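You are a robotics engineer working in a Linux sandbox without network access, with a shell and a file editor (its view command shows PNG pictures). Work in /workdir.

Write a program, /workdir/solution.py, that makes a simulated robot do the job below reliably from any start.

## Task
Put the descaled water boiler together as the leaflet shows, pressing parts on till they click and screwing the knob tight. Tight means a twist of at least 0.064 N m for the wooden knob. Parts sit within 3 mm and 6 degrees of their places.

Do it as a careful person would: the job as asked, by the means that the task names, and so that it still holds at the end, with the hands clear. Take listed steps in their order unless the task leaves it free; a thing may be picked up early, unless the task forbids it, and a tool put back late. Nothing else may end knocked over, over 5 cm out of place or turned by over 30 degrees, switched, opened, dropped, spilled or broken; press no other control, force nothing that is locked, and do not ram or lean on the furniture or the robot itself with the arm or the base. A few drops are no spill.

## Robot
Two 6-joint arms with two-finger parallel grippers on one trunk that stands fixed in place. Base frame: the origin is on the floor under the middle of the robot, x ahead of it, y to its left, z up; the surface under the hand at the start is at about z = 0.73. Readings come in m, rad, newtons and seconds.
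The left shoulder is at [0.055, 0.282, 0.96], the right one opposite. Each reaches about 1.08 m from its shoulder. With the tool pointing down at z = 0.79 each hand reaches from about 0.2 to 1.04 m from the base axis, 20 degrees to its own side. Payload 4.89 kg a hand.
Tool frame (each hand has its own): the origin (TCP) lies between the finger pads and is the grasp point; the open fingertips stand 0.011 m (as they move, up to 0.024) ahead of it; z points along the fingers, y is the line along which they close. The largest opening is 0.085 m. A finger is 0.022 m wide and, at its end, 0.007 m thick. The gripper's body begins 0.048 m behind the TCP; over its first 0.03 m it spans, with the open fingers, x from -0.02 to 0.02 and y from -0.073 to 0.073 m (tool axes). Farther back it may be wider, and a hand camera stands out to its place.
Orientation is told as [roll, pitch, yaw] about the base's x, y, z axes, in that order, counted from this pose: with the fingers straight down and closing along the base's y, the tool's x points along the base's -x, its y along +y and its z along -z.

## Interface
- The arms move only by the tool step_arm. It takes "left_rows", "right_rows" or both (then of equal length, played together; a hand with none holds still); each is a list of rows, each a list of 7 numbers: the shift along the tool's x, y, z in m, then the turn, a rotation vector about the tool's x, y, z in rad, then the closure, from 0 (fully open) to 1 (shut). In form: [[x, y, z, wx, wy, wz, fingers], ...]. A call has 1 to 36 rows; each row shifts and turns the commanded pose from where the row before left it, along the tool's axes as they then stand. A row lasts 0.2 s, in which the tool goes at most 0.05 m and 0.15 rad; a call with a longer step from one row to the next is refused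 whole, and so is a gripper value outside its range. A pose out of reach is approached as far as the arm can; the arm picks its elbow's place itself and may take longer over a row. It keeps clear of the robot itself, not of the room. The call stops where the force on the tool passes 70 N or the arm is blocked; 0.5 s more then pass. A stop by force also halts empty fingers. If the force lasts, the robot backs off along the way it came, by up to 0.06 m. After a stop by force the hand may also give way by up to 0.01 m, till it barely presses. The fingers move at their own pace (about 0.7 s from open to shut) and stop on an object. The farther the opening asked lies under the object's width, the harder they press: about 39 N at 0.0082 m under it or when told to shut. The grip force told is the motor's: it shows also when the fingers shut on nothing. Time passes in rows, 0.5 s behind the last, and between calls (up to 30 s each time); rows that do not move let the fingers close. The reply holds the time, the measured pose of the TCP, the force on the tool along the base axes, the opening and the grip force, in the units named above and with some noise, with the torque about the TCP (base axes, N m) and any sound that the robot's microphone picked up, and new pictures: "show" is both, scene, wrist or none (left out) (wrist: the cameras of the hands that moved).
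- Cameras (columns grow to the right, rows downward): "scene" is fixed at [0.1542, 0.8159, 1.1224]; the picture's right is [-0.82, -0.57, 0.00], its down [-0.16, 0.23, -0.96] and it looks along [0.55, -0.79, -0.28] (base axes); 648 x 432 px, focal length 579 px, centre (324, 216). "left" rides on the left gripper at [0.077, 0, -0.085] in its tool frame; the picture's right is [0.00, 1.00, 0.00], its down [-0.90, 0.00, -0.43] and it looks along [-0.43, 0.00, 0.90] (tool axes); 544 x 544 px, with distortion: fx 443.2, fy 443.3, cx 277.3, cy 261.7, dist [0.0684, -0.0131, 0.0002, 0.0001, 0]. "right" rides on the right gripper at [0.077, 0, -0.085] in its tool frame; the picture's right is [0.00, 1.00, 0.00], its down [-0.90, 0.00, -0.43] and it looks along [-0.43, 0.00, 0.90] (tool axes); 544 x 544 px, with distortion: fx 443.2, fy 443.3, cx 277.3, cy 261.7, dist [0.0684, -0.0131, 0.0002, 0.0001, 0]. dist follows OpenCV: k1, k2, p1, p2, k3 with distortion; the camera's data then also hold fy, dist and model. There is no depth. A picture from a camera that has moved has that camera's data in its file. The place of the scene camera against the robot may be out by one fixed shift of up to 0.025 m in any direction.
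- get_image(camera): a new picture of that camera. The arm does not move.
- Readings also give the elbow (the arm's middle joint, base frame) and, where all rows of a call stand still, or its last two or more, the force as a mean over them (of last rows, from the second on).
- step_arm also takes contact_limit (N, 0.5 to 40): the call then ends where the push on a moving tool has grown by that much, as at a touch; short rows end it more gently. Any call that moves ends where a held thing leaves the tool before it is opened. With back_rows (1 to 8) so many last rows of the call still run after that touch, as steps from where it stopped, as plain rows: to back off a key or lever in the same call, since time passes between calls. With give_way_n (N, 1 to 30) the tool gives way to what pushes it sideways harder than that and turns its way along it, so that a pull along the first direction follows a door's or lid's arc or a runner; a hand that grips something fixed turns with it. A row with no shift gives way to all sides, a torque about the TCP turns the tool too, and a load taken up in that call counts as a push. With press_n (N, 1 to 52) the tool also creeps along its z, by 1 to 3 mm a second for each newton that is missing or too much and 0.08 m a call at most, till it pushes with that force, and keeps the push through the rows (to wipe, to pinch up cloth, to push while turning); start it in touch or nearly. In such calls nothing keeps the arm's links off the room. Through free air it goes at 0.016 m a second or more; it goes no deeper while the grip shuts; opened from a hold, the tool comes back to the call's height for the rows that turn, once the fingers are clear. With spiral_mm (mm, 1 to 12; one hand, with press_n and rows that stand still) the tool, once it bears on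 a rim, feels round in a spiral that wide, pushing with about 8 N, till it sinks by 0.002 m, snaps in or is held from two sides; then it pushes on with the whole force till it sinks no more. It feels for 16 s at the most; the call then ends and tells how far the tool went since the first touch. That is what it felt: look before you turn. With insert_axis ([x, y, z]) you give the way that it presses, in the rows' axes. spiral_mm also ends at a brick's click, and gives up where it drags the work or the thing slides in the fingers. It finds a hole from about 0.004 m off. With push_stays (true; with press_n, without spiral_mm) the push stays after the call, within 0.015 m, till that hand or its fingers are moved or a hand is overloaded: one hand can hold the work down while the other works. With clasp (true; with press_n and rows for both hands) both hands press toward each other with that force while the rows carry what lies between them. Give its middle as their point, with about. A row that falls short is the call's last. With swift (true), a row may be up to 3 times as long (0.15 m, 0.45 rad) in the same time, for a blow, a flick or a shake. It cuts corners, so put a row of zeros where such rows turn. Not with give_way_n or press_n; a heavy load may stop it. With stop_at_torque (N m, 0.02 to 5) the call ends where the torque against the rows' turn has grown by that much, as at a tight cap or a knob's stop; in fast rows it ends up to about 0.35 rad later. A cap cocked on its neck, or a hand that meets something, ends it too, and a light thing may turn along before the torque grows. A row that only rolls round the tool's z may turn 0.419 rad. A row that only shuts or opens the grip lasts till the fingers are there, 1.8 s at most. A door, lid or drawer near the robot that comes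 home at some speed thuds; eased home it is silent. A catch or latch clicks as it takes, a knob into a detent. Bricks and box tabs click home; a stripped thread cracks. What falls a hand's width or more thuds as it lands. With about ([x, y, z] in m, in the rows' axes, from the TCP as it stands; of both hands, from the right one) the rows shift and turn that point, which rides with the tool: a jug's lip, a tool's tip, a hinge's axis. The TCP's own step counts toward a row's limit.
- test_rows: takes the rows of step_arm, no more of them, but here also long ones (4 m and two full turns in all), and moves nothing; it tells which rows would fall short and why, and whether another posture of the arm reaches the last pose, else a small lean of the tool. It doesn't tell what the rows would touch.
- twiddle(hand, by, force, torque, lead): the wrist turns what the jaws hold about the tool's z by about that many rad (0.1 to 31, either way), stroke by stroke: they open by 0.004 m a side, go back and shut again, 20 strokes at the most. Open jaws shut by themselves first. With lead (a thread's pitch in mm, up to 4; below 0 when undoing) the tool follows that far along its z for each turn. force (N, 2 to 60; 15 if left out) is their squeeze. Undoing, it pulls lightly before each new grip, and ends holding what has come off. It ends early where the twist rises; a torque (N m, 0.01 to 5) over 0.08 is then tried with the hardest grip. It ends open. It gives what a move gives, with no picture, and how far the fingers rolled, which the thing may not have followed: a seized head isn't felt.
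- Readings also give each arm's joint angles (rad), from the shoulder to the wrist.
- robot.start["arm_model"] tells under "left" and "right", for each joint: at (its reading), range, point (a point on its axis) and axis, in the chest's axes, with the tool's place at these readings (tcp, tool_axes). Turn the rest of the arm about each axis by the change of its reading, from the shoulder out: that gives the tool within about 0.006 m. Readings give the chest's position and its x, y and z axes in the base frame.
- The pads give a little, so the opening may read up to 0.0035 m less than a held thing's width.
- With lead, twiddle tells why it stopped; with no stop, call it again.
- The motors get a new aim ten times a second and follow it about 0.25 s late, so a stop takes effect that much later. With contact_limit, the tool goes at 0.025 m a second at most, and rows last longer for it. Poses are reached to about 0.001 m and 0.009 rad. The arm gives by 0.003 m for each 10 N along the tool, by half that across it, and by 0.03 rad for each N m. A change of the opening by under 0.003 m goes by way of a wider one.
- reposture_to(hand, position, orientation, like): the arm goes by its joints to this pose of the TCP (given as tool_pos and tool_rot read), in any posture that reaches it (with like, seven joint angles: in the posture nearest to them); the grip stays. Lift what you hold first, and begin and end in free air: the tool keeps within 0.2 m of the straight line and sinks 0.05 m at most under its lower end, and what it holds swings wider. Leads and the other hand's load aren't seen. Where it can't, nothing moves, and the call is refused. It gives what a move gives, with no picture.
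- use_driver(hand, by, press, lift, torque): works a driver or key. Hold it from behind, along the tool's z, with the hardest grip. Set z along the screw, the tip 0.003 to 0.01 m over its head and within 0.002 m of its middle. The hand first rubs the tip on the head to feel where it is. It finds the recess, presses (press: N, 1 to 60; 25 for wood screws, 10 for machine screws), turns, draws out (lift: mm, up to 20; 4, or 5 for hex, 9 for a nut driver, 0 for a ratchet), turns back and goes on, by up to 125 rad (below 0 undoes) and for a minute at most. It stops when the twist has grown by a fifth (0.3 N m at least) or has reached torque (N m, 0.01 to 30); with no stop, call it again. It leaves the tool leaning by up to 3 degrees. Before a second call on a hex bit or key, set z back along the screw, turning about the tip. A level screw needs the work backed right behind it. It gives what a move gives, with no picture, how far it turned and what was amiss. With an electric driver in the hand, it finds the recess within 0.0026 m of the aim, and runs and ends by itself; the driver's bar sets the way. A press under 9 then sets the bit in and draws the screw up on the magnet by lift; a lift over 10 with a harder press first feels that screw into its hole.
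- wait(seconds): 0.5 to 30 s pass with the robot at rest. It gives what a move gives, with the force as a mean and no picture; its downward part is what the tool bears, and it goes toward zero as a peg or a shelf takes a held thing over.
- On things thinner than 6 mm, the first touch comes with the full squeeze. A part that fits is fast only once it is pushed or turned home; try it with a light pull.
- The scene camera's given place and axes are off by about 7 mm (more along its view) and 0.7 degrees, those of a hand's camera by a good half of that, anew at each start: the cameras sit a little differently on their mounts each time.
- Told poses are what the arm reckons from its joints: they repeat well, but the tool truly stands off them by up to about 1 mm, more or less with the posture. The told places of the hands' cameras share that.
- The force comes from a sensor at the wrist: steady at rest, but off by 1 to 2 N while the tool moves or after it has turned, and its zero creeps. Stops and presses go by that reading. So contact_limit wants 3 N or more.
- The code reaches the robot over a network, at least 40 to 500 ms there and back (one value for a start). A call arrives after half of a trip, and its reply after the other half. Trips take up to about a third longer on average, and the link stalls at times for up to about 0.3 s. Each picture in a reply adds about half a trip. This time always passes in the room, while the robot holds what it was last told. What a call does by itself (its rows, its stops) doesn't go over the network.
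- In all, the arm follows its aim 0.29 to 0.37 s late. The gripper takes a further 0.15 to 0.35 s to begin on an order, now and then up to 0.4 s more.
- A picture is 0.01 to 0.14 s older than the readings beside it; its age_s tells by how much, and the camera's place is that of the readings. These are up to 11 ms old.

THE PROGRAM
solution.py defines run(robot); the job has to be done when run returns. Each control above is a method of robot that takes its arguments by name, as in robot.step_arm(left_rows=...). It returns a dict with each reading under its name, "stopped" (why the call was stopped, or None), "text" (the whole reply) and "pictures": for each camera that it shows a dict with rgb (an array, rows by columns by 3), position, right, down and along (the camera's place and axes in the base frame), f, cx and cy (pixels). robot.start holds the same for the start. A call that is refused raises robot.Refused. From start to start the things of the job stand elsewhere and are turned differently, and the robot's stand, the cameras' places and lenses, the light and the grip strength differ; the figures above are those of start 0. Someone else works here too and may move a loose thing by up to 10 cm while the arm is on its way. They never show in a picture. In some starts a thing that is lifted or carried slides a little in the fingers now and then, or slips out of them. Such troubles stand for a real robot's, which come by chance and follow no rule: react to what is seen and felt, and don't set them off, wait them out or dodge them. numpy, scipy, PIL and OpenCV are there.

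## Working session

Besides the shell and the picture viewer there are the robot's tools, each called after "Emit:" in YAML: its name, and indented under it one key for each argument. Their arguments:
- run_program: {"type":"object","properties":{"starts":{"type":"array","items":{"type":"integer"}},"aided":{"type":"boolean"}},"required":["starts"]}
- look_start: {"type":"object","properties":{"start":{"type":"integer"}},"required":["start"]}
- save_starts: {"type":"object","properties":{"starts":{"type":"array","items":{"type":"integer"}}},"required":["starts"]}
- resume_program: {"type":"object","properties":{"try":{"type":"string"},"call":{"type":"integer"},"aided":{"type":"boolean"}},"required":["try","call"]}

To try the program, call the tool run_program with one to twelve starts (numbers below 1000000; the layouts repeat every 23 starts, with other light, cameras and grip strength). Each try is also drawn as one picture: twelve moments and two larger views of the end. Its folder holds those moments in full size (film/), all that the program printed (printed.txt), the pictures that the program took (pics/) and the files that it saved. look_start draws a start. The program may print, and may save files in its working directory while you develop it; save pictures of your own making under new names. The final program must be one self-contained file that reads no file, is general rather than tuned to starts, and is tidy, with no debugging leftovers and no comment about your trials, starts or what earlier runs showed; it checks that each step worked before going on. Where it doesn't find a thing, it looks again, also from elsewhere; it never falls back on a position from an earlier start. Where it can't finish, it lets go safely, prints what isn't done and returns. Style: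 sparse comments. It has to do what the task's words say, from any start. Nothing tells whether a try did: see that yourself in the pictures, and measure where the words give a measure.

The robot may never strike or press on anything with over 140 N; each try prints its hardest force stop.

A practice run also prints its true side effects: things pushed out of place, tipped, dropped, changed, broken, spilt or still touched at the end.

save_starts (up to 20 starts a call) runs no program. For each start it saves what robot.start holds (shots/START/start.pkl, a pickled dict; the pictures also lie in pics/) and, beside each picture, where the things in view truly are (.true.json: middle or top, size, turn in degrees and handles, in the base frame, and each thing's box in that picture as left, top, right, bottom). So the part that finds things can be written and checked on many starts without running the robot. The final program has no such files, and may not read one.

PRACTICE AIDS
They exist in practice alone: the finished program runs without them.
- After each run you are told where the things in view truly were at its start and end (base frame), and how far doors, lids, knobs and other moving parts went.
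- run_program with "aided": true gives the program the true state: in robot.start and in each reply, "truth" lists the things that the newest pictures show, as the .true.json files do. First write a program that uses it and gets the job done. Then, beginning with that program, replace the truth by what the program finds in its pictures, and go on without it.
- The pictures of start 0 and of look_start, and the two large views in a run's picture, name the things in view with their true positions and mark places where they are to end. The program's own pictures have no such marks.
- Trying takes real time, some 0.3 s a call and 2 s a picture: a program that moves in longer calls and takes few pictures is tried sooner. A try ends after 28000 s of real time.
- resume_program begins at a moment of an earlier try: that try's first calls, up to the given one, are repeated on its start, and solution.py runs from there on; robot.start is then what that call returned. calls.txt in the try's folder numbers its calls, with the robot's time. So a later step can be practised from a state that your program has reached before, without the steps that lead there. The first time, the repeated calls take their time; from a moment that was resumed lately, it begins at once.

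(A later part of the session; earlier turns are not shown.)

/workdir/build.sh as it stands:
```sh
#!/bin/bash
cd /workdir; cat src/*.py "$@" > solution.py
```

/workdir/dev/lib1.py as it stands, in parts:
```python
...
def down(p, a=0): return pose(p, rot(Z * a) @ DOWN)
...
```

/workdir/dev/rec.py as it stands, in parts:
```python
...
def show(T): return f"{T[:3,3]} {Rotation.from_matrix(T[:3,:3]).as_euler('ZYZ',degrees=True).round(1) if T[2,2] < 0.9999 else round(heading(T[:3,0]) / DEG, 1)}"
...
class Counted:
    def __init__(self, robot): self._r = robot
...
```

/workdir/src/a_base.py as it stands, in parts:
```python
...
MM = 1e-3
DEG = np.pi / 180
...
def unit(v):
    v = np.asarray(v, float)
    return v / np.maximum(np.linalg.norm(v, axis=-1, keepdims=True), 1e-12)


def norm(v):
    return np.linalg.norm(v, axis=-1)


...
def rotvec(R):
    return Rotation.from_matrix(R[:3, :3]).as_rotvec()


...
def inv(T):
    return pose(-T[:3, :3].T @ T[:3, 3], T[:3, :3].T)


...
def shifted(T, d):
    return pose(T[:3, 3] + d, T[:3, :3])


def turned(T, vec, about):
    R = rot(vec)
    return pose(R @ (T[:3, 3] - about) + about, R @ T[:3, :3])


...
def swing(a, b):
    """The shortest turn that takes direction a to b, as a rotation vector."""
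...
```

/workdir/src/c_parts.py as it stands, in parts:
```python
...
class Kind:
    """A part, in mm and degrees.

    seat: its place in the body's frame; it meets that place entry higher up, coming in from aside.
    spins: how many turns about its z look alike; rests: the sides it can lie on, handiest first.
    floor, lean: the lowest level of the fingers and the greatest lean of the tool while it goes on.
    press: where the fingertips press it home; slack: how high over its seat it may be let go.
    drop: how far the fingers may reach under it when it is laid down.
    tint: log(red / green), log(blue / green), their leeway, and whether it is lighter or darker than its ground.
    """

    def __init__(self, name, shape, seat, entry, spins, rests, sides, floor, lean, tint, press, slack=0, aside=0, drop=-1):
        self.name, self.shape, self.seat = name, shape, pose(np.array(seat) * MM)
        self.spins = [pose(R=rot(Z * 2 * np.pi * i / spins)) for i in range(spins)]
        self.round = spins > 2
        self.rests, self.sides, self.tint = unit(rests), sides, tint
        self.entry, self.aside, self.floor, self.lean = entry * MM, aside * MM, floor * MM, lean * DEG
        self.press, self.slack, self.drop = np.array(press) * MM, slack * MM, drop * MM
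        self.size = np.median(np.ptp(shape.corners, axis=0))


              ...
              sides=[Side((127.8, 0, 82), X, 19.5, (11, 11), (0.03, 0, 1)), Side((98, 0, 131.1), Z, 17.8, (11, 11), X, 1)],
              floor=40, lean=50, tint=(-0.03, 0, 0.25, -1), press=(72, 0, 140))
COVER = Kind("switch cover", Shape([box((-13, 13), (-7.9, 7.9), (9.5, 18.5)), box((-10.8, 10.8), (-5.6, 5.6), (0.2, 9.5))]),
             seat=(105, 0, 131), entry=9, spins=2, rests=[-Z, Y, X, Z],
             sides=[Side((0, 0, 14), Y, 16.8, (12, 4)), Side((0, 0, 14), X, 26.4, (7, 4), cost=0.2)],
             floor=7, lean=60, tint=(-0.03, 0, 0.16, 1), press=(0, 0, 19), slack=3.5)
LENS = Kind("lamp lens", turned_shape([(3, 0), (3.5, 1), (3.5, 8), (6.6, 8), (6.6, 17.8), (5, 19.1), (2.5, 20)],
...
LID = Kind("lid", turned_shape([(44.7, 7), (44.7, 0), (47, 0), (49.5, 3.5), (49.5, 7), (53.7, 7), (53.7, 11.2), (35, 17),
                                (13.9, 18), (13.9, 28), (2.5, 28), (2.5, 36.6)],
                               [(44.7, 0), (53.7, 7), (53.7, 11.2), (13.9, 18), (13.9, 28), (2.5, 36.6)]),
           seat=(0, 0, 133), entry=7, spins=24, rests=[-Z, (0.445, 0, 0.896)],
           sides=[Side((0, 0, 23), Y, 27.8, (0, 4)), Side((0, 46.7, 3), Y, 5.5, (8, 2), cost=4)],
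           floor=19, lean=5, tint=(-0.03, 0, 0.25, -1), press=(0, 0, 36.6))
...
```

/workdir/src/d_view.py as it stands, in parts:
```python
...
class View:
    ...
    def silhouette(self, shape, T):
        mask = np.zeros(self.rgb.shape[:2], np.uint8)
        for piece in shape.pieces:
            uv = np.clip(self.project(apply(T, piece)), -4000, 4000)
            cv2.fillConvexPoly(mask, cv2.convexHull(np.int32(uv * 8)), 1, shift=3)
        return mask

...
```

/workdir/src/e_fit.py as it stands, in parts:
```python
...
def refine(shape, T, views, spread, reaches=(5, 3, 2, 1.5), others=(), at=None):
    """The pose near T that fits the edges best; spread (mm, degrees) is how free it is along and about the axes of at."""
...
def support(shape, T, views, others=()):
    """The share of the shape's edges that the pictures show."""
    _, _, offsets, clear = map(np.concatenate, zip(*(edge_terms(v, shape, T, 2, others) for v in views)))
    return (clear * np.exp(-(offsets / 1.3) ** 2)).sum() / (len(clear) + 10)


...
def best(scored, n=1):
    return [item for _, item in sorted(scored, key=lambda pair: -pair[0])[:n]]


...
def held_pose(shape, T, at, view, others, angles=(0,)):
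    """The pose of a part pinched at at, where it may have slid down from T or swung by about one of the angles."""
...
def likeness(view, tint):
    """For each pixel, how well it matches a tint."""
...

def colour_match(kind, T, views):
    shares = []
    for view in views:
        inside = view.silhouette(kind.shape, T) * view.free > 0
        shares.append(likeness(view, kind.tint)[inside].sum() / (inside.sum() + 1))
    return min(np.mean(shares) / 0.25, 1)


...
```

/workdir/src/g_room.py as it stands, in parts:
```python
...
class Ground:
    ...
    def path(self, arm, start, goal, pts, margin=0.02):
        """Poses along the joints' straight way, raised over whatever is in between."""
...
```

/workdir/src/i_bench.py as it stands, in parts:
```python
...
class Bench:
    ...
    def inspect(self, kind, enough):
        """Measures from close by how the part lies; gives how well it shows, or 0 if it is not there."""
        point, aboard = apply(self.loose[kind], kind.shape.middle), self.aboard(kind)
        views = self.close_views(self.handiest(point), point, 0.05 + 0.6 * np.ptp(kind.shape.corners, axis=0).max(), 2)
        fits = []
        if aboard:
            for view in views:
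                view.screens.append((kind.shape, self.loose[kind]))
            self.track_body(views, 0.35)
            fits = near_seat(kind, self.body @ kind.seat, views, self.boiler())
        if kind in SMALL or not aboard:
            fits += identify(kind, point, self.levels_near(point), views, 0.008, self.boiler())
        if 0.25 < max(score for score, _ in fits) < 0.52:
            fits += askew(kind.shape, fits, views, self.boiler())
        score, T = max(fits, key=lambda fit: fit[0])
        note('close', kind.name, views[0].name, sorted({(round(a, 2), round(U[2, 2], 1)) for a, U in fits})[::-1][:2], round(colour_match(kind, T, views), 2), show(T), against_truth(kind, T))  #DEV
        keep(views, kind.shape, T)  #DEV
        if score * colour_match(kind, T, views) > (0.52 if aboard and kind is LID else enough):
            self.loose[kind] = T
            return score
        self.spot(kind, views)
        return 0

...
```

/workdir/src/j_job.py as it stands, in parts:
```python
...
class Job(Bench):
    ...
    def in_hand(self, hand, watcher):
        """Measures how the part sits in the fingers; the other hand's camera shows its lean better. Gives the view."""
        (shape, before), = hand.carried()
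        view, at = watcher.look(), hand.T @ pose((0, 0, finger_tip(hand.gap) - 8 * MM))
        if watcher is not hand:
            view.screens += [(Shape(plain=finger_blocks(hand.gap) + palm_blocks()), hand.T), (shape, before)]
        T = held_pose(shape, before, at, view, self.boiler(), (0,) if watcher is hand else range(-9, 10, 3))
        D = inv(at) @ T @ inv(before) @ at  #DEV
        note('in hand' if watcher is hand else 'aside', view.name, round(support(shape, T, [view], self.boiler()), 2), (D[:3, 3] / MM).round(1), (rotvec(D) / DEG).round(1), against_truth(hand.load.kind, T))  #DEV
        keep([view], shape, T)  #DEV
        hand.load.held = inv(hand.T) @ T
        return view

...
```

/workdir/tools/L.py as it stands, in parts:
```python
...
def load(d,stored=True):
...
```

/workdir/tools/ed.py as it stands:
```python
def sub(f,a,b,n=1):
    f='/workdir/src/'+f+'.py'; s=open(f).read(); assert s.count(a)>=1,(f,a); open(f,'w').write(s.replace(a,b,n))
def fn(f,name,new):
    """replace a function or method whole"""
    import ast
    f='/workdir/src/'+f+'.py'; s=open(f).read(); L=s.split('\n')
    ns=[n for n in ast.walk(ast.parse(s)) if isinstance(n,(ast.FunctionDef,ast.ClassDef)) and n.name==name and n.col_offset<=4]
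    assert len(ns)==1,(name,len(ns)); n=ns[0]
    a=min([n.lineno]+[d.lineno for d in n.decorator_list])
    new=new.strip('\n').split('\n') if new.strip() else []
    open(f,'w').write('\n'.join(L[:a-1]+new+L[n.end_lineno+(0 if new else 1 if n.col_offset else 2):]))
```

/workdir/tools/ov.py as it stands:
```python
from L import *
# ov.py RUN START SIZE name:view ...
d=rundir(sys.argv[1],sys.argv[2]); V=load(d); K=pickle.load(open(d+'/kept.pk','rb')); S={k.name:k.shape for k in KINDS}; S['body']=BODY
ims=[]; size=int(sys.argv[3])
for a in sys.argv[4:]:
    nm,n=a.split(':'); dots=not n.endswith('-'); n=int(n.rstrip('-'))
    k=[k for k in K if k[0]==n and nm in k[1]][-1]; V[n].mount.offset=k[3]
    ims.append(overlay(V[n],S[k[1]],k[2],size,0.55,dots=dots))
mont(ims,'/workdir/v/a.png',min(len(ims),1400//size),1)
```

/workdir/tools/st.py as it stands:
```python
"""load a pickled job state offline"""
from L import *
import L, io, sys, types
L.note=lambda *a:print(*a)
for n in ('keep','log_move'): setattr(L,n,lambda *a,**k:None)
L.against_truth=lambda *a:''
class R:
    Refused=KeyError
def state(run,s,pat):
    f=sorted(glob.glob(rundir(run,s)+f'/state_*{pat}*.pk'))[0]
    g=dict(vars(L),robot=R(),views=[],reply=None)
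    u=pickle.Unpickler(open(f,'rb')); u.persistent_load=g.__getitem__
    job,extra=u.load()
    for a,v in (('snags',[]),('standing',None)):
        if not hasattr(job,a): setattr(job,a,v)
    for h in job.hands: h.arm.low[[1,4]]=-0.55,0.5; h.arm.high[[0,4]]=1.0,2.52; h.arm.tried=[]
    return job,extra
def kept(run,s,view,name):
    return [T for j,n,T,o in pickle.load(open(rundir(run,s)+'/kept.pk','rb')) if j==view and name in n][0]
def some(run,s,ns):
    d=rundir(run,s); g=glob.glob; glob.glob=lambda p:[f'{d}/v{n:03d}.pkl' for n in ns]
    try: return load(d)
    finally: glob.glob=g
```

```bash
cd /workdir && cat > /tmp/e.py <<'EOF'
from ed import *
fn('e_fit','held_pose','''def held_pose(shape, T, at, view, others, aside):
    """The pose of a part pinched at at, where it may have slid down from T; a view from aside also shows a swing."""
    fits = []
    for slide, angle in itertools.product((0, 2.5 * MM, 5 * MM, 8 * MM), range(-12, 13, 3) if aside else [0]):
        start = shifted(turned(T, angle * DEG * at[:3, 1], at[:3, 3]), -slide * Z)
        if aside:
            fit = refine(shape, start, [view], (1.5, 1, 1.5, 0.3, 3, 0.3), (12, 9, 6, 4, 3, 2, 1.5), others, at)
            moved = inv(at) @ fit @ inv(T) @ at
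            doubt = 12 * norm(moved[:3, 3]) + 0.25 * norm(rotvec(moved))
        else:
            spread, doubt = ((1, 0.3, 1, 0.2, 1.5, 0.3), 0.14 + 8 * slide) if slide else ((1, 0.3, 0.4, 0.2, 0.7, 0.3), 0)
            fit = refine(shape, start, [view], spread, (6, 4, 3, 2, 1.5), others, at)
        fits.append((support(shape, fit, [view], others) - doubt, fit))
    return best(fits)[0]
''')
sub('j_job','(0,) if watcher is hand else range(-9, 10, 3))','watcher is not hand)')
EOF
./py /tmp/e.py; grep -n "held_pose" src/*.py
cat > /tmp/cs.py <<'EOF'
import glob,re,numpy as np,collections
S=collections.defaultdict(list)
for f in sorted(glob.glob('runs/0*/log.txt')):
    if int(f[5:8])<20: continue
    L=[l for l in open(f) if ' mv ' not in l and ' spot ' not in l]
    for i,l in enumerate(L):
        m=re.match(r'\d+ close (.*?) (\d+) \[\(([-\d.]+), ([-\d.]+)\).*?\] ([\d.]+) \[(.*?)\]',l)
        if not m: continue
        name=m.group(1); p=np.array(m.group(6).split(),float)
        # accepted position: last close before next 'direct'
        q=None
        for l2 in L[i:]:
            m2=re.match(r'\d+ close (.*?) (\d+) \[\(([-\d.]+), ([-\d.]+)\).*?\] ([\d.]+) \[(.*?)\]',l2)
            if m2: q=np.array(m2.group(6).split(),float)
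            if ' direct ' in l2: break
        else: q=None
        ok=q is not None and np.linalg.norm(p-q)<0.005
        S[name,ok].append((round(float(m.group(3))*float(m.group(5)),2),float(m.group(3)),float(m.group(5)),f[5:8]+'/'+f.split('start')[1].split('/')[0]+':'+m.group(2)))
for (n,ok),v in sorted(S.items()):
    v.sort(reverse=not ok)
    print(n,ok,len(v),v[:9])
EOF
python3 /tmp/cs.py
```

```text
src/e_fit.py:148:def held_pose(shape, T, at, view, others, aside):
src/j_job.py:129:        T = held_pose(shape, before, at, view, self.boiler(), watcher is not hand)
handle False 1 [(0.04, 0.1, 0.4, '023/0:42')]
handle True 89 [(0.46, 0.46, 1.0, '023/0:52'), (0.48, 0.48, 1.0, '030/115:106'), (0.49, 0.49, 1.0, '023/0:54'), (0.49, 0.49, 1.0, '025/103:42'), (0.49, 0.49, 1.0, '030/113:109'), (0.5, 0.5, 1.0, '030/117:347'), (0.51, 0.51, 1.0, '033/128:60'), (0.52, 0.52, 1.0, '021/17:42'), (0.52, 0.52, 1.0, '024/42:39')]
knob False 45 [(0.41, 0.41, 1.0, '029/112:83'), (0.38, 0.38, 1.0, '029/112:213'), (0.38, 0.38, 1.0, '029/112:191'), (0.38, 0.38, 1.0, '029/112:187'), (0.38, 0.38, 1.0, '029/112:107'), (0.37, 0.37, 1.0, '029/112:81'), (0.37, 0.37, 1.0, '029/112:79'), (0.37, 0.37, 1.0, '029/112:215'), (0.37, 0.37, 1.0, '029/112:189')]
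knob True 101 [(0.4, 0.4, 1.0, '029/112:159'), (0.47, 0.47, 1.0, '021/17:143'), (0.48, 0.48, 1.0, '021/17:145'), (0.53, 0.53, 1.0, '021/17:147'), (0.53, 0.53, 1.0, '024/52:69'), (0.53, 0.53, 1.0, '031/121:69'), (0.56, 0.56, 1.0, '029/110:108'), (0.57, 0.57, 1.0, '023/35:69'), (0.57, 0.57, 1.0, '028/109:168')]
lamp lens False 9 [(0.01, 0.38, 0.02, '030/114:585'), (0.01, 0.18, 0.03, '023/20:52'), (0.0, 0.39, 0.01, '030/114:565'), (0.0, 0.36, 0.01, '030/114:605'), (0.0, 0.33, 0.0, '030/115:204'), (0.0, 0.33, 0.0, '030/115:184'), (0.0, 0.31, 0.0, '030/115:224'), (0.0, 0.2, 0.0, '024/41:50'), (0.0, 0.16, 0.0, '030/116:276')]
lamp lens True 68 [(0.48, 0.48, 1.0, '030/118:169'), (0.49, 0.49, 1.0, '030/117:435'), (0.51, 0.51, 1.0, '030/117:411'), (0.54, 0.54, 1.0, '030/113:162'), (0.54, 0.54, 1.0, '030/117:459'), (0.55, 0.55, 1.0, '020/27:52'), (0.56, 0.56, 1.0, '030/116:303'), (0.58, 0.58, 1.0, '023/34:59'), (0.58, 0.58, 1.0, '030/116:278')]
lid False 113 [(0.46, 0.46, 1.0, '029/109:659'), (0.46, 0.46, 1.0, '029/109:655'), (0.46, 0.46, 1.0, '029/109:596'), (0.46, 0.46, 1.0, '029/109:594'), (0.44, 0.44, 1.0, '029/109:96'), (0.44, 0.44, 1.0, '029/109:94'), (0.44, 0.44, 1.0, '029/109:598'), (0.43, 0.43, 1.0, '029/109:657'), (0.42, 0.42, 1.0, '029/111:74')]
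lid True 169 [(0.33, 0.33, 1.0, '029/109:238'), (0.34, 0.34, 1.0, '029/109:181'), (0.34, 0.34, 1.0, '029/109:183'), (0.34, 0.34, 1.0, '029/109:258'), (0.34, 0.34, 1.0, '029/109:317'), (0.35, 0.35, 1.0, '029/109:364'), (0.36, 0.36, 1.0, '029/109:337'), (0.36, 0.36, 1.0, '029/109:476'), (0.37, 0.37, 1.0, '029/109:210')]
scale filter False 9 [(0.44, 0.44, 1.0, '020/25:31'), (0.42, 0.42, 1.0, '020/25:29'), (0.11, 0.43, 0.26, '031/123:68'), (0.06, 0.41, 0.14, '031/123:48'), (0.06, 0.33, 0.17, '031/123:88'), (0.01, 0.06, 0.17, '032/123:52'), (0.0, 0.35, 0.01, '023/29:156'), (0.0, 0.32, 0.01, '023/29:116'), (0.0, 0.32, 0.0, '023/29:136')]
scale filter True 114 [(0.42, 0.42, 1.0, '021/0:24'), (0.51, 0.51, 1.0, '021/38:27'), (0.53, 0.53, 1.0, '020/28:85'), (0.53, 0.53, 1.0, '032/123:45'), (0.55, 0.55, 1.0, '030/118:24'), (0.56, 0.56, 1.0, '033/130:51'), (0.57, 0.57, 1.0, '021/38:31'), (0.57, 0.57, 1.0, '023/0:24'), (0.57, 0.57, 1.0, '025/99:27')]
steam tube False 39 [(0.44, 0.44, 1.0, '030/114:83'), (0.44, 0.44, 1.0, '030/114:81'), (0.44, 0.44, 1.0, '030/114:79'), (0.43, 0.43, 1.0, '030/117:317'), (0.43, 0.43, 1.0, '030/117:209'), (0.43, 0.43, 1.0, '030/117:113'), (0.42, 0.42, 1.0, '030/117:240'), (0.42, 0.42, 1.0, '030/117:213'), (0.42, 0.42, 1.0, '030/117:182')]
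steam tube True 77 [(0.49, 0.49, 1.0, '030/114:111'), (0.51, 0.51, 1.0, '030/114:107'), (0.51, 0.51, 1.0, '030/114:113'), (0.51, 0.53, 0.97, '030/117:109'), (0.57, 0.73, 0.78, '025/101:30'), (0.6, 0.6, 1.0, '030/114:170'), (0.61, 0.61, 1.0, '024/42:34'), (0.61, 0.68, 0.89, '021/0:53'), (0.66, 0.66, 1.0, '020/32:32')]
switch cover False 74 [(0.46, 0.55, 0.83, '030/116:186'), (0.44, 0.44, 1.0, '030/114:279'), (0.42, 0.42, 1.0, '030/116:134'), (0.42, 0.42, 1.0, '030/114:443'), (0.41, 0.41, 1.0, '030/116:132'), (0.39, 0.39, 1.0, '030/114:307'), (0.38, 0.38, 1.0, '030/116:130'), (0.36, 0.36, 1.0, '030/114:439'), (0.35, 0.35, 1.0, '030/114:283')]
switch cover True 142 [(0.12, 0.46, 0.25, '030/115:117'), (0.2, 0.46, 0.43, '025/104:73'), (0.22, 0.48, 0.46, '033/132:64'), (0.24, 0.51, 0.47, '030/116:192'), (0.24, 0.51, 0.48, '030/116:220'), (0.26, 0.48, 0.54, '021/17:97'), (0.26, 0.5, 0.51, '025/104:101'), (0.27, 0.55, 0.49, '025/104:81'), (0.29, 0.52, 0.55, '030/116:190')]
```

```bash
cd /workdir && cat >> /tmp/cs.py <<'EOF'
print()
for f in sorted(glob.glob('runs/0*/log.txt')):
    if int(f[5:8])<20: continue
    o=[]
    for l in open(f):
        m=re.match(r'\d+ close (.*?) (\d+) \[\(([-\d.]+), ([-\d.]+)\).*?\] ([\d.]+) \[(.*?)\]',l)
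        if m and m.group(1)=='switch cover':
            p=np.array(m.group(6).split(),float); o.append(f'{m.group(3)}/{m.group(5)}'+('A' if p[2]>0.8 else '')+('' if float(m.group(4))>0.9 else 's'))
        if ' direct switch' in l: o.append('OK')
    if o: print(f[5:-8],' '.join(o[:22]))
EOF
python3 /tmp/cs.py | tail -n +16
```

```text
020_start25 0.58/1 OK
020_start27 0.5/1 OK
020_start28 0.51/1 OK
020_start32 0.45/1s 0.46/1s 0.47/1s 0.49/1s OK
021_start0 0.5/1 OK
021_start17 0.44/0.52 0.47/0.58 0.47/1s OK 0.3/1s 0.47/0.37s 0.23/0.22 0.48/0.54 0.22/0.6 0.57/0.91 OK
021_start20 0.52/1s OK 0.51/1s OK 0.52/1s OK 0.5/1s OK 0.49/1s OK 0.5/1s OK 0.52/1s OK 0.51/1s OK 0.5/1s OK 0.51/1s OK
021_start22 0.5/1s OK
021_start36 0.54/1 OK
021_start38 0.56/1 OK
021_start39 0.52/1 OK
023_start20 0.52/1s OK 0.61/1s OK
023_start22 0.5/0.85s 0.5/0.88s 0.5/0.87s 0.48/1s OK
023_start31 0.47/1s 0.46/1s 0.49/1s OK
023_start33 0.43/0.84 0.51/1 OK
023_start34 0.6/1 OK
023_start35 0.49/0.9 0.48/0.85 0.51/1 OK
024_start41 0.5/1 OK
024_start42 0.49/1 OK
024_start44 0.47/1 0.49/1 OK
024_start46 0.57/1 OK
024_start49 0.49/1s OK
024_start52 0.53/1s OK
024_start61 0.55/1 OK
024_start62 0.56/1 OK
025_start100 0.49/1s OK 0.54/1s OK 0.54/1s OK 0.49/1s OK 0.51/1s OK 0.53/1s OK 0.54/1s OK 0.56/1s OK 0.54/1s OK 0.56/1s OK
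025_start101 0.49/1s OK
025_start102 0.47/1 0.54/1 OK
025_start103 0.44/1 0.43/1 0.43/1 0.39/1 0.41/1 0.43/1 0.4/0.04A 0.16/0.08 0.38/1 0.42/1 0.44/1 OK
025_start104 0.55/0.75 0.59/0.56 0.23/0.07s 0.46/0.43 0.32/0.13 0.24/1s 0.53/0.01A 0.55/0.49 0.5/0.51 0.32/0.73s 0.49/0.94 OK
025_start105 0.49/1 OK
025_start106 0.15/1 0.46/1 OK
025_start99 0.6/1 OK
026_start100 0.48/1s 0.49/1s OK
030_start113 0.48/1 OK 0.57/1A OK
030_start114 0.56/0.97s OK 0.28/1s 0.22/0.73s 0.27/1s 0.44/0.17A 0.3/0.24 0.5/0.08A 0.24/0.32As 0.42/1s OK 0.44/1s 0.27/0.37 0.35/1 0.39/0.18 0.25/1s 0.39/1s 0.47/0.09A 0.26/0.29As 0.28/1s 0.26/1s 0.23/0.03
030_start115 0.46/0.25 0.56/1 OK 0.47/1A OK
030_start116 0.56/1 OK 0.38/1s 0.41/1 0.42/1s 0.66/0.0As 0.18/0.0 0.37/0.21s 0.37/0.2s 0.62/1 OK 0.55/0.83A 0.3/0.01As 0.52/0.55A 0.51/0.47A 0.11/0.0 0.47/0.73A 0.06/0.08s 0.23/0.56s 0.51/0.48As 0.31/1s 0.47/0.84A
030_start117 0.48/1 OK 0.6/1s OK 0.58/1s OK 0.54/1s OK
030_start118 0.48/1s 0.48/1s 0.5/1s OK 0.48/1s OK
031_start119 0.51/1 OK
031_start120 0.51/1 OK
031_start121 0.55/1s OK
031_start122 0.57/1 OK
031_start124 0.46/1s 0.45/1s 0.45/1s 0.44/1s 0.45/1s 0.42/1s 0.39/0.05A 0.43/1s OK
031_start125 0.51/1 OK
031_start126 0.44/1 0.48/1 OK
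033_start127 0.57/0.89 OK
033_start128 0.46/0.79 0.47/0.87 0.46/0.88 0.61/0.77 OK
033_start129 0.51/1 OK 0.18/0.22 0.51/1 OK
033_start130 0.52/1 OK
033_start131 0.56/1 OK
033_start132 0.43/0.73 0.48/0.46 0.33/0.28As 0.51/1 OK
033_start133 0.47/1 0.45/1 0.43/1 0.46/1 OK
033_start134 0.42/0.98 0.46/1 OK
```

```bash
cd /workdir && cat > /tmp/cs2.py <<'EOF'
from st import *
import re,os
for f in sorted(glob.glob('runs/0*/log.txt')):
    run=int(f[5:8]); s=int(f.split('start')[1].split('/')[0])
    if run<23 or not glob.glob(os.path.dirname(f)+'/v000.pkl'): continue
    K=pickle.load(open(os.path.dirname(f)+'/kept.pk','rb')); c=0
    for l in open(f):
        m=re.match(r'\d+ close (.*?) (\d+) \[\(([-\d.]+), ([-\d.]+)\).*?\] ([\d.]+) \[(.*?)\]',l)
        if m and m.group(1)=='switch cover' and float(m.group(5))<0.8 and float(m.group(3))>0.33 and c<8:
            n=int(m.group(2)); c+=1; sh=[]
            for v in some(run,s,[n,n+1]):
                T=[T for j,nm,T,o in K if j==v.name and nm=='switch cover'][0]
                inside=v.silhouette(COVER.shape,T)*v.free>0
                for t in (COVER.tint,(*COVER.tint[:3],0)):
                    sh.append(round(float(likeness(v,t)[inside].sum()/(inside.sum()+1)),2))
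            print(run,s,n,m.group(3),m.group(5),m.group(6),sh[::2],'hue only',sh[1::2])
EOF
./py /tmp/cs2.py; ./py tools/ov.py 25 104 400 "switch cover:73-" "switch cover:74-" "switch cover:81-" "switch cover:82-"
```

```text
25 103 78 0.4 0.04 0.5851 0.0623 0.8642 [0.02, 0.0] hue only [0.86, 0.89]
25 104 49 0.55 0.75  0.819  -0.2112  0.7384 [0.3, 0.07] hue only [0.63, 0.66]
25 104 51 0.59 0.56  0.8186 -0.2114  0.7381 [0.07, 0.21] hue only [0.64, 0.69]
25 104 73 0.46 0.43  0.8178 -0.2114  0.7373 [0.08, 0.13] hue only [0.63, 0.68]
25 104 79 0.53 0.01  0.5552 -0.0579  0.8601 [0.0, 0.01] hue only [0.42, 0.64]
25 104 81 0.55 0.49  0.8184 -0.2112  0.7384 [0.07, 0.18] hue only [0.64, 0.62]
25 104 101 0.5 0.51  0.8186 -0.2106  0.7385 [0.08, 0.18] hue only [0.63, 0.64]
30 114 233 0.44 0.17  0.5679 -0.0378  0.8626 [0.08, 0.0] hue only [0.86, 0.85]
30 114 255 0.5 0.08  0.5646 -0.0328  0.8621 [0.04, 0.0] hue only [0.84, 0.85]
30 114 303 0.39 0.18 0.5871 0.3924 0.7246 [0.05, 0.04] hue only [0.67, 0.64]
30 114 309 0.47 0.09  0.5649 -0.0329  0.8618 [0.0, 0.04] hue only [0.83, 0.84]
30 114 337 0.44 0.07  0.5723 -0.0295  0.8648 [0.0, 0.03] hue only [0.84, 0.83]
30 114 383 0.39 0.18 0.5874 0.3919 0.7242 [0.05, 0.04] hue only [0.68, 0.63]
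30 114 389 0.49 0.09  0.5648 -0.0327  0.8622 [0.0, 0.04] hue only [0.86, 0.84]
30 114 411 0.36 0.12 0.5867 0.3924 0.7248 [0.04, 0.02] hue only [0.69, 0.63]
30 115 117 0.46 0.25  0.6172 -0.3723  0.7381 [0.12, 0.01] hue only [0.82, 0.81]
30 116 136 0.66 0.0  0.6408 -0.0724  0.8504 [0.0, 0.0] hue only [0.67, 0.7]
30 116 158 0.37 0.21 0.8406 0.0178 0.7496 [0.04, 0.06] hue only [0.92, 0.9]
30 116 160 0.37 0.2 0.8407 0.0182 0.7504 [0.06, 0.04] hue only [0.89, 0.92]
30 116 190 0.52 0.55  0.6486 -0.073   0.8886 [0.19, 0.09] hue only [0.91, 0.92]
30 116 192 0.51 0.47  0.6486 -0.0732  0.8887 [0.1, 0.13] hue only [0.92, 0.9]
30 116 214 0.47 0.73  0.6467 -0.0717  0.8643 [0.19, 0.17] hue only [0.89, 0.9]
30 116 220 0.51 0.48  0.6487 -0.0731  0.8888 [0.14, 0.1] hue only [0.9, 0.92]
31 124 72 0.39 0.05  0.6364 -0.028   0.8701 [0.01, 0.01] hue only [0.67, 0.24]
33 128 66 0.46 0.79  0.8028 -0.2543  0.7379 [0.17, 0.23] hue only [0.58, 0.58]
33 128 90 0.61 0.77  0.8031 -0.2541  0.7382 [0.04, 0.35] hue only [0.53, 0.66]
33 132 44 0.43 0.73  0.7758 -0.218   0.738  [0.12, 0.24] hue only [0.89, 0.83]
33 132 64 0.48 0.46  0.7748 -0.2167  0.7378 [0.08, 0.15] hue only [0.84, 0.88]
```

View /workdir/v/a.png

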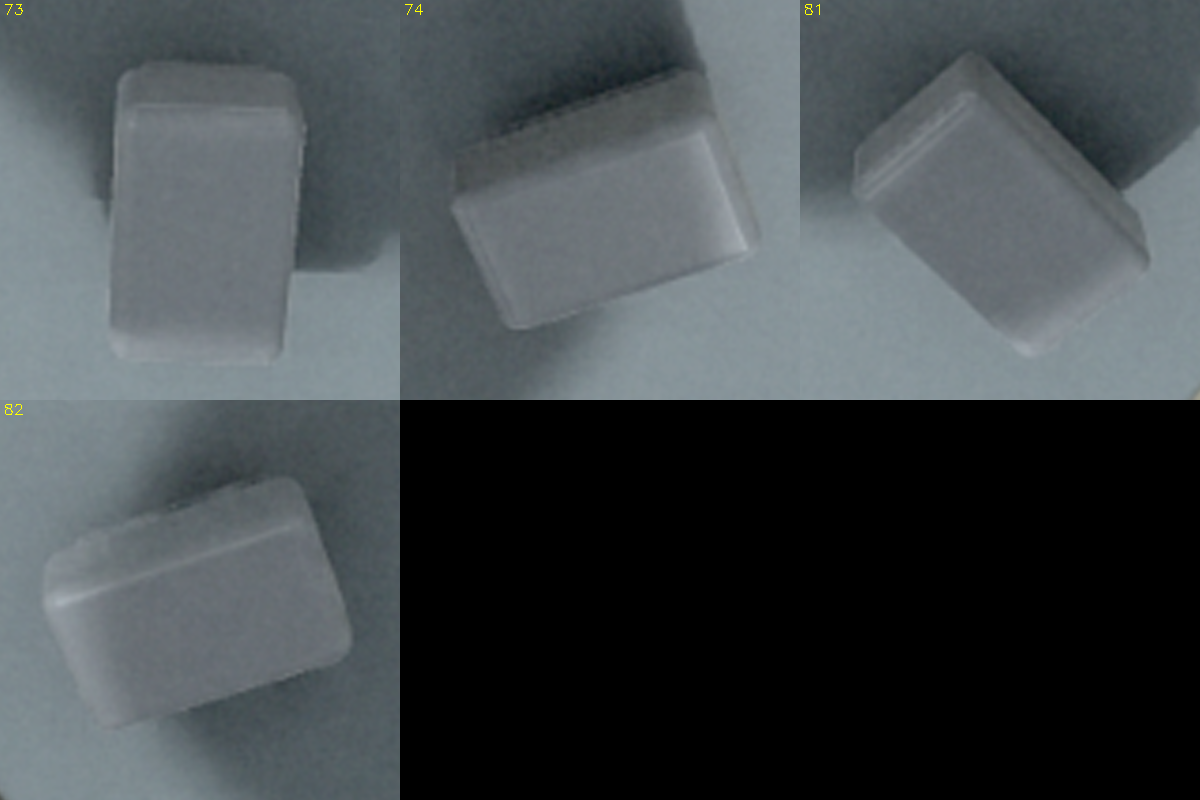

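```bash
cd /workdir && cat > /tmp/e.py <<'EOF'
from ed import *
sub('e_fit','def colour_match(kind, T, views):','def colour_match(kind, T, views, enough=0.25):')
sub('e_fit','return min(np.mean(shares) / 0.25, 1)','return min(np.mean(shares) / enough, 1)')
sub('i_bench','if score * colour_match(kind, T, views) > (0.52 if aboard and kind is LID else enough):','if score * colour_match(kind, T, views, 0.1) > (0.52 if aboard and kind is LID else enough * kind.clarity):')
sub('i_bench','round(colour_match(kind, T, views), 2)','round(colour_match(kind, T, views, 0.1), 2)')
sub('c_parts','''    def __init__(self, name, shape, seat, entry, spins, rests, sides, floor, lean, tint, press, slack=0, aside=0, drop=-1):
''','''    def __init__(self, name, shape, seat, entry, spins, rests, sides, floor, lean, tint, press,
                 slack=0, aside=0, drop=-1, clarity=1):
''')
sub('c_parts','self.rests, self.sides, self.tint = unit(rests), sides, tint','self.rests, self.sides, self.tint, self.clarity = unit(rests), sides, tint, clarity')
sub('c_parts','''    drop: how far the fingers may reach under it when it is laid down.
''','''    drop: how far the fingers may reach under it when it is laid down; clarity: how well its edges show.
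''')
sub('c_parts','press=(72, 0, 140))','press=(72, 0, 140), clarity=0.92)')
sub('c_parts','press=(0, 0, 19), slack=3.5)','press=(0, 0, 19), slack=3.5, clarity=0.83)')
EOF
./py /tmp/e.py && ./build.sh dev/rec.py && python3 -c "import solution"; ./lg 33 130 95 135 | cut -c1-170; ./lg 32 125 100 118
```

```text
101    mv l 27  [0.4006 0.541  1.079 ] err [ 0.6  1.  -1. ] 6 F [-3.  4.  1.] gap 85.2  
107    mv r 22  [ 0.7729 -0.1165  0.9486] err [ 0.1  0.1 -0.7] 6 F [-0.  2.  1.] gap 24.4  
107 body 24 0.64 [0.3 0.7] 0.0
111    mv r 2 5 [ 0.7731 -0.1162  0.8936] err [ 0.  -0.3 14.3] 4 F [0. 1. 1.] gap 24.4 row 2 (right hand): the force on the tool changed by as much as
111 TROUBLE the fingers met something at the body
112    mv r 1  [ 0.7731 -0.1163  0.8936] err [ 0.1 -0.2 -0. ] 6 F [0. 1. 0.] gap 33.1  
113    mv r 3  [ 0.7731 -0.1164  0.9293] err [ 0.  -0.2  0.7] 4 F [-1.  1.  0.] gap 33.1  
113 awkward 10.27
113 arrange right [ 0.8016 -0.0718  0.7304] 172.1 [ 0.7116 -0.0718  0.7304] -127.9
118    mv r 3  [ 0.7733 -0.1156  0.949 ] err [ 0.2  0.3 -0.3] 8 F [-1.  0.  0.] gap 24.4  
118 body 25 0.15 [-10.  -13.2] 23.5
120    mv r 4  [ 0.8009 -0.0718  0.9803] err [-0.7 -0.  -0.1] 4 F [-0. -1. -1.] gap 84.8  
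125    mv r 17  [ 0.8014 -0.0716  0.9806] err [-0.2  0.2  0.2] 2 F [-1.  4.  3.] gap 84.8  
125 body 26 0.15 [1.7 9.8] -18.1
131    mv r 24  [ 0.3996 -0.5389  1.0801] err [-0.4  1.1  0.1] 5 F [-0. -1. -1.] gap 84.8  
131 boards ['[ 0.7701 -0.3579  0.73  ] -1.6', '[0.7603 0.1917 0.73  ] 9.1'] body 0.69 [ 0.7442 -0.0688  0.73  ] 167.9
105    mv l 31  [0.6995 0.0538 0.9482] err [ 0.4  0.1 -0.5] 4 F [ 1. -1.  2.] gap 23.5  
105 body 24 0.57 [-0.  -0.1] 0.0
109    mv l 2 5 [0.6986 0.0532 0.8935] err [-0.5 -0.4 14.8] 2 F [-1.  1.  1.] gap 24.0 row 2 (left hand): the force on the tool changed by as much as 
109 TROUBLE the fingers met something at the body
110    mv l 1  [0.6985 0.0532 0.8935] err [-0.4 -0.2  0. ] 1 F [-1.  1.  0.] gap 32.8  
112    mv l 3  [0.6987 0.053  0.9288] err [-0.  -0.3  0.3] 1 F [-1.  0. -1.] gap 32.8  
112 awkward 3.42
112 arrange left [0.6589 0.0876 0.7297] 24.7 [0.6589 0.0876 0.7297] -125.3
117    mv l 3  [0.6993 0.054  0.9483] err [ 0.2  0.4 -0.4] 2 F [-2.  0.  0.] gap 24.0  
117 body 25 0.13 [14.3 14.4] -6.0
```

Emit:
run_program:
  starts: [135,136,137,138,139,140,141,142]

```text
start 135: the program ran to its end; ended at 741 s after 241 calls; force stops 0; side effects: none; picture: runs/034_start135/film.png
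truly, at the start (base frame, m): water boiler body middle [0.724, 0.026, 0.8], turned -91.0 degrees; scale filter middle [0.773, 0.247, 0.742], turned -58.0 degrees; steam tube middle [0.643, 0.181, 0.789], turned -90.0 degrees; water boiler handle middle [0.688, -0.206, 0.75], turned -88.0 degrees; switch cover middle [0.872, -0.344, 0.743], turned -172.0 degrees; lamp lens middle [0.578, -0.168, 0.748], turned -90.0 degrees; water boiler lid middle [0.852, 0.371, 0.756], turned -106.0 degrees; wooden knob middle [0.768, 0.163, 0.749], turned -124.0 degrees; boiler lid board middle [0.712, 0.271, 0.744], turned -90.0 degrees; boiler handle board middle [0.705, -0.258, 0.738], turned -88.0 degrees
truly, at the end (base frame, m): water boiler body middle [0.723, 0.025, 0.8], turned -97.0 degrees; water boiler handle middle [0.711, -0.072, 0.807], turned -97.0 degrees; switch cover middle [0.71, -0.078, 0.872], turned -97.0 degrees; lamp lens middle [0.714, -0.049, 0.872], turned -22.0 degrees; water boiler lid middle [0.723, 0.027, 0.882], turned -144.0 degrees; wooden knob middle [0.723, 0.027, 0.903], turned -170.0 degrees
truly, parts that move: kettle lid turns from 0 (shut) to 82 (open) degrees: -0 at the start, -0 to -0 on the way, -0 at the end; kettle switch turns from 0 (shut) to 14 (open) degrees: 0 at the start, 0 to 0 on the way, 0 at the end
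fitted 7 pics 72 cpu 63

start 136: the program ran to its end; ended at 709 s after 260 calls; force stops 0; side effects: none; picture: runs/034_start136/film.png
truly, at the start (base frame, m): water boiler body middle [0.812, 0.144, 0.8], turned -80.0 degrees; scale filter middle [0.812, 0.306, 0.742], turned 62.0 degrees; steam tube middle [0.69, 0.317, 0.789], turned -91.0 degrees; water boiler handle middle [0.748, -0.077, 0.75], turned -84.0 degrees; switch cover middle [0.797, -0.23, 0.747], turned 76.0 degrees; lamp lens middle [0.779, -0.192, 0.748], turned -4.0 degrees; water boiler lid middle [0.867, 0.521, 0.756], turned 102.0 degrees; wooden knob middle [0.712, 0.459, 0.749], turned -141.0 degrees; boiler lid board middle [0.761, 0.406, 0.744], turned -91.0 degrees; boiler handle board middle [0.769, -0.127, 0.738], turned -84.0 degrees
truly, at the end (base frame, m): water boiler body middle [0.728, 0.142, 0.8], turned -143.0 degrees; water boiler handle middle [0.65, 0.083, 0.807], turned -143.0 degrees; switch cover middle [0.645, 0.079, 0.872], turned 37.0 degrees; lamp lens middle [0.669, 0.097, 0.872], turned 32.0 degrees; water boiler lid middle [0.729, 0.143, 0.882], turned 34.0 degrees; wooden knob middle [0.729, 0.143, 0.903], turned -173.0 degrees
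truly, parts that move: kettle lid turns from 0 (shut) to 82 (open) degrees: -0 at the start, -0 to -0 on the way, -0 at the end
trying again: the handle has moved
fitted 7 pics 78 cpu 84

start 137: the program ran to its end; ended at 834 s after 284 calls; force stops 0; side effects: none; picture: runs/034_start137/film.png
truly, at the start (base frame, m): water boiler body middle [0.741, 0.011, 0.8], turned 169.0 degrees; scale filter middle [0.755, 0.126, 0.742], turned 169.0 degrees; steam tube middle [0.639, 0.171, 0.789], turned -91.0 degrees; water boiler handle middle [0.708, -0.24, 0.75], turned -96.0 degrees; switch cover middle [0.723, -0.461, 0.738], turned -7.0 degrees; lamp lens middle [0.579, -0.386, 0.748], turned 66.0 degrees; water boiler lid middle [0.852, 0.283, 0.756], turned 18.0 degrees; wooden knob middle [0.87, 0.127, 0.745], turned 99.0 degrees; boiler lid board middle [0.71, 0.259, 0.744], turned -91.0 degrees; boiler handle board middle [0.718, -0.293, 0.738], turned -96.0 degrees
truly, at the end (base frame, m): water boiler body middle [0.659, 0.003, 0.8], turned -168.0 degrees; water boiler handle middle [0.563, -0.017, 0.807], turned -168.0 degrees; switch cover middle [0.557, -0.018, 0.872], turned -168.0 degrees; lamp lens middle [0.586, -0.012, 0.872], turned 92.0 degrees; water boiler lid middle [0.661, 0.004, 0.882], turned 4.0 degrees; wooden knob middle [0.661, 0.004, 0.903], turned 37.0 degrees
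truly, parts that move: kettle lid turns from 0 (shut) to 82 (open) degrees: -0 at the start, -0 to -0 on the way, -0 at the end; kettle switch turns from 0 (shut) to 14 (open) degrees: 0 at the start, 0 to 0 on the way, 0 at the end
fitted 7 pics 81 cpu 75

start 138: the program ran to its end; ended at 669 s after 240 calls; force stops 0; side effects: none; picture: runs/034_start138/film.png
truly, at the start (base frame, m): water boiler body middle [0.633, 0.011, 0.8], turned -88.0 degrees; scale filter middle [0.487, 0.128, 0.742], turned 81.0 degrees; steam tube middle [0.522, 0.21, 0.789], turned -91.0 degrees; water boiler handle middle [0.577, -0.187, 0.75], turned -91.0 degrees; switch cover middle [0.617, -0.373, 0.747], turned 101.0 degrees; lamp lens middle [0.693, -0.347, 0.748], turned -142.0 degrees; water boiler lid middle [0.689, 0.342, 0.756], turned -67.0 degrees; wooden knob middle [0.57, 0.35, 0.749], turned -152.0 degrees; boiler handle board middle [0.591, -0.239, 0.738], turned -91.0 degrees; boiler lid board middle [0.594, 0.298, 0.744], turned -91.0 degrees; cup middle [0.864, -0.117, 0.767], turned -86.0 degrees; kettle lid middle [0.99, -0.306, 0.924], turned to -0.0 degrees (shut 0.0, open 82.0); saucer middle [0.863, -0.1, 0.741], turned -90.0 degrees; water boiler leaflet middle [0.996, 0.241, 0.863], turned -91.0 degrees
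truly, at the end (base frame, m): water boiler body middle [0.633, 0.011, 0.8], turned -94.0 degrees; water boiler handle middle [0.626, -0.087, 0.807], turned -94.0 degrees; switch cover middle [0.626, -0.093, 0.872], turned 86.0 degrees; lamp lens middle [0.628, -0.063, 0.872], turned -55.0 degrees; water boiler lid middle [0.633, 0.013, 0.882], turned -101.0 degrees; wooden knob middle [0.633, 0.013, 0.903], turned 177.0 degrees
truly, parts that move: kettle lid turns from 0 (shut) to 82 (open) degrees: -0 at the start, -0 to -0 on the way, -0 at the end; kettle switch turns from 0 (shut) to 14 (open) degrees: 0 at the start, 0 to 0 on the way, 0 at the end
fitted 7 pics 71 cpu 62

start 139: the program ran to its end; ended at 740 s after 223 calls; force stops 0; side effects: none; picture: runs/034_start139/film.png
truly, at the start (base frame, m): water boiler body middle [0.654, 0.031, 0.8], turned -94.0 degrees; scale filter middle [0.6, 0.22, 0.742], turned 104.0 degrees; steam tube middle [0.533, 0.206, 0.789], turned -89.0 degrees; water boiler handle middle [0.587, -0.19, 0.75], turned -89.0 degrees; switch cover middle [0.477, -0.376, 0.747], turned 77.0 degrees; lamp lens middle [0.692, -0.214, 0.748], turned -58.0 degrees; water boiler lid middle [0.701, 0.371, 0.756], turned -99.0 degrees; wooden knob middle [0.569, 0.352, 0.749], turned 146.0 degrees; boiler lid board middle [0.602, 0.297, 0.744], turned -89.0 degrees; boiler handle board middle [0.604, -0.242, 0.738], turned -89.0 degrees; cup middle [0.864, -0.117, 0.767], turned -86.0 degrees; kettle lid middle [0.99, -0.306, 0.924], turned to -0.0 degrees (shut 0.0, open 82.0); saucer middle [0.863, -0.1, 0.741], turned -90.0 degrees; electric kettle middle [0.985, -0.34, 0.831], turned -99.0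 degrees
truly, at the end (base frame, m): water boiler body middle [0.655, 0.032, 0.8], turned -94.0 degrees; water boiler handle middle [0.648, -0.066, 0.807], turned -94.0 degrees; switch cover middle [0.648, -0.072, 0.872], turned 86.0 degrees; lamp lens middle [0.65, -0.042, 0.872], turned -40.0 degrees; water boiler lid middle [0.655, 0.033, 0.882], turned -148.0 degrees; wooden knob middle [0.655, 0.033, 0.903], turned 119.0 degrees
truly, parts that move: kettle lid turns from 0 (shut) to 82 (open) degrees: -0 at the start, -0 to -0 on the way, -0 at the end; kettle switch turns from 0 (shut) to 14 (open) degrees: 0 at the start, 0 to 0 on the way, 0 at the end
trying again: the lamp lens has moved
fitted 7 pics 70 cpu 54

start 140: the program ran to its end; ended at 677 s after 235 calls; force stops 0; side effects: none; picture: runs/034_start140/film.png
truly, at the start (base frame, m): water boiler body middle [0.743, 0.103, 0.8], turned 87.0 degrees; scale filter middle [0.631, 0.52, 0.737], turned 135.0 degrees; steam tube middle [0.63, 0.278, 0.789], turned -80.0 degrees; water boiler handle middle [0.65, -0.104, 0.75], turned -89.0 degrees; switch cover middle [0.777, -0.109, 0.747], turned 48.0 degrees; lamp lens middle [0.798, -0.27, 0.748], turned -3.0 degrees; water boiler lid middle [0.795, 0.453, 0.756], turned 26.0 degrees; wooden knob middle [0.691, 0.341, 0.749], turned -58.0 degrees; boiler lid board middle [0.683, 0.379, 0.744], turned -80.0 degrees; boiler handle board middle [0.666, -0.155, 0.738], turned -89.0 degrees
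truly, at the end (base frame, m): water boiler body middle [0.649, 0.105, 0.8], turned -157.0 degrees; water boiler handle middle [0.559, 0.067, 0.807], turned -157.0 degrees; switch cover middle [0.553, 0.065, 0.872], turned -158.0 degrees; lamp lens middle [0.581, 0.077, 0.872], turned 18.0 degrees; water boiler lid middle [0.651, 0.106, 0.882], turned 4.0 degrees; wooden knob middle [0.651, 0.106, 0.903], turned -60.0 degrees
truly, parts that move: kettle lid turns from 0 (shut) to 82 (open) degrees: -0 at the start, -0 to -0 on the way, -0 at the end; kettle switch turns from 0 (shut) to 14 (open) degrees: 0 at the start, 0 to 0 on the way, 0 at the end
fitted 7 pics 68 cpu 84

start 141: the program ran to its end; ended at 860 s after 330 calls; force stops 0; side effects: none; picture: runs/034_start141/film.png
truly, at the start (base frame, m): water boiler body middle [0.738, 0.115, 0.8], turned -111.0 degrees; scale filter middle [0.638, 0.252, 0.739], turned 52.0 degrees; steam tube middle [0.66, 0.314, 0.789], turned -99.0 degrees; water boiler handle middle [0.71, -0.103, 0.75], turned -93.0 degrees; switch cover middle [0.557, -0.177, 0.738], turned 79.0 degrees; lamp lens middle [0.618, -0.235, 0.748], turned 144.0 degrees; water boiler lid middle [0.765, 0.3, 0.756], turned 50.0 degrees; wooden knob middle [0.686, 0.45, 0.749], turned 29.0 degrees; boiler lid board middle [0.743, 0.391, 0.744], turned -99.0 degrees; boiler handle board middle [0.723, -0.156, 0.738], turned -93.0 degrees
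truly, at the end (base frame, m): water boiler body middle [0.738, 0.115, 0.8], turned -114.0 degrees; water boiler handle middle [0.698, 0.025, 0.807], turned -114.0 degrees; switch cover middle [0.695, 0.019, 0.872], turned -114.0 degrees; lamp lens middle [0.708, 0.047, 0.872], turned -147.0 degrees; water boiler lid middle [0.738, 0.116, 0.882], turned 26.0 degrees; wooden knob middle [0.738, 0.116, 0.903], turned -26.0 degrees
truly, parts that move: kettle lid turns from 0 (shut) to 82 (open) degrees: -0 at the start, -0 to -0 on the way, -0 at the end
fitted 7 pics 100 cpu 125

start 142: the program ran to its end; ended at 766 s after 271 calls; force stops 0; side effects: none; picture: runs/034_start142/film.png
truly, at the start (base frame, m): water boiler body middle [0.66, 0.027, 0.8], turned -92.0 degrees; scale filter middle [0.745, 0.44, 0.739], turned -108.0 degrees; steam tube middle [0.602, 0.192, 0.789], turned -83.0 degrees; water boiler handle middle [0.63, -0.175, 0.75], turned -93.0 degrees; switch cover middle [0.6, -0.283, 0.747], turned -115.0 degrees; lamp lens middle [0.705, -0.036, 0.737], turned 173.0 degrees; water boiler lid middle [0.796, 0.229, 0.756], turned -77.0 degrees; wooden knob middle [0.566, 0.334, 0.749], turned -102.0 degrees; boiler handle board middle [0.643, -0.228, 0.738], turned -93.0 degrees; boiler lid board middle [0.661, 0.289, 0.744], turned -83.0 degrees; cup middle [0.914, -0.117, 0.767], turned -86.0 degrees; saucer middle [0.913, -0.1, 0.741], turned -90.0 degrees; water boiler leaflet middle [1.067, 0.258, 0.863], turned -86.0 degrees
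truly, at the end (base frame, m): water boiler body middle [0.634, 0.047, 0.8], turned -158.0 degrees; water boiler handle middle [0.543, 0.01, 0.807], turned -158.0 degrees; switch cover middle [0.537, 0.008, 0.872], turned 22.0 degrees; lamp lens middle [0.565, 0.019, 0.872], turned 21.0 degrees; water boiler lid middle [0.635, 0.048, 0.882], turned -115.0 degrees; wooden knob middle [0.635, 0.048, 0.903], turned -134.0 degrees
truly, parts that move: kettle lid turns from 0 (shut) to 82 (open) degrees: -0 at the start, -0 to -0 on the way, -0 at the end
fitted 7 pics 73 cpu 57
```

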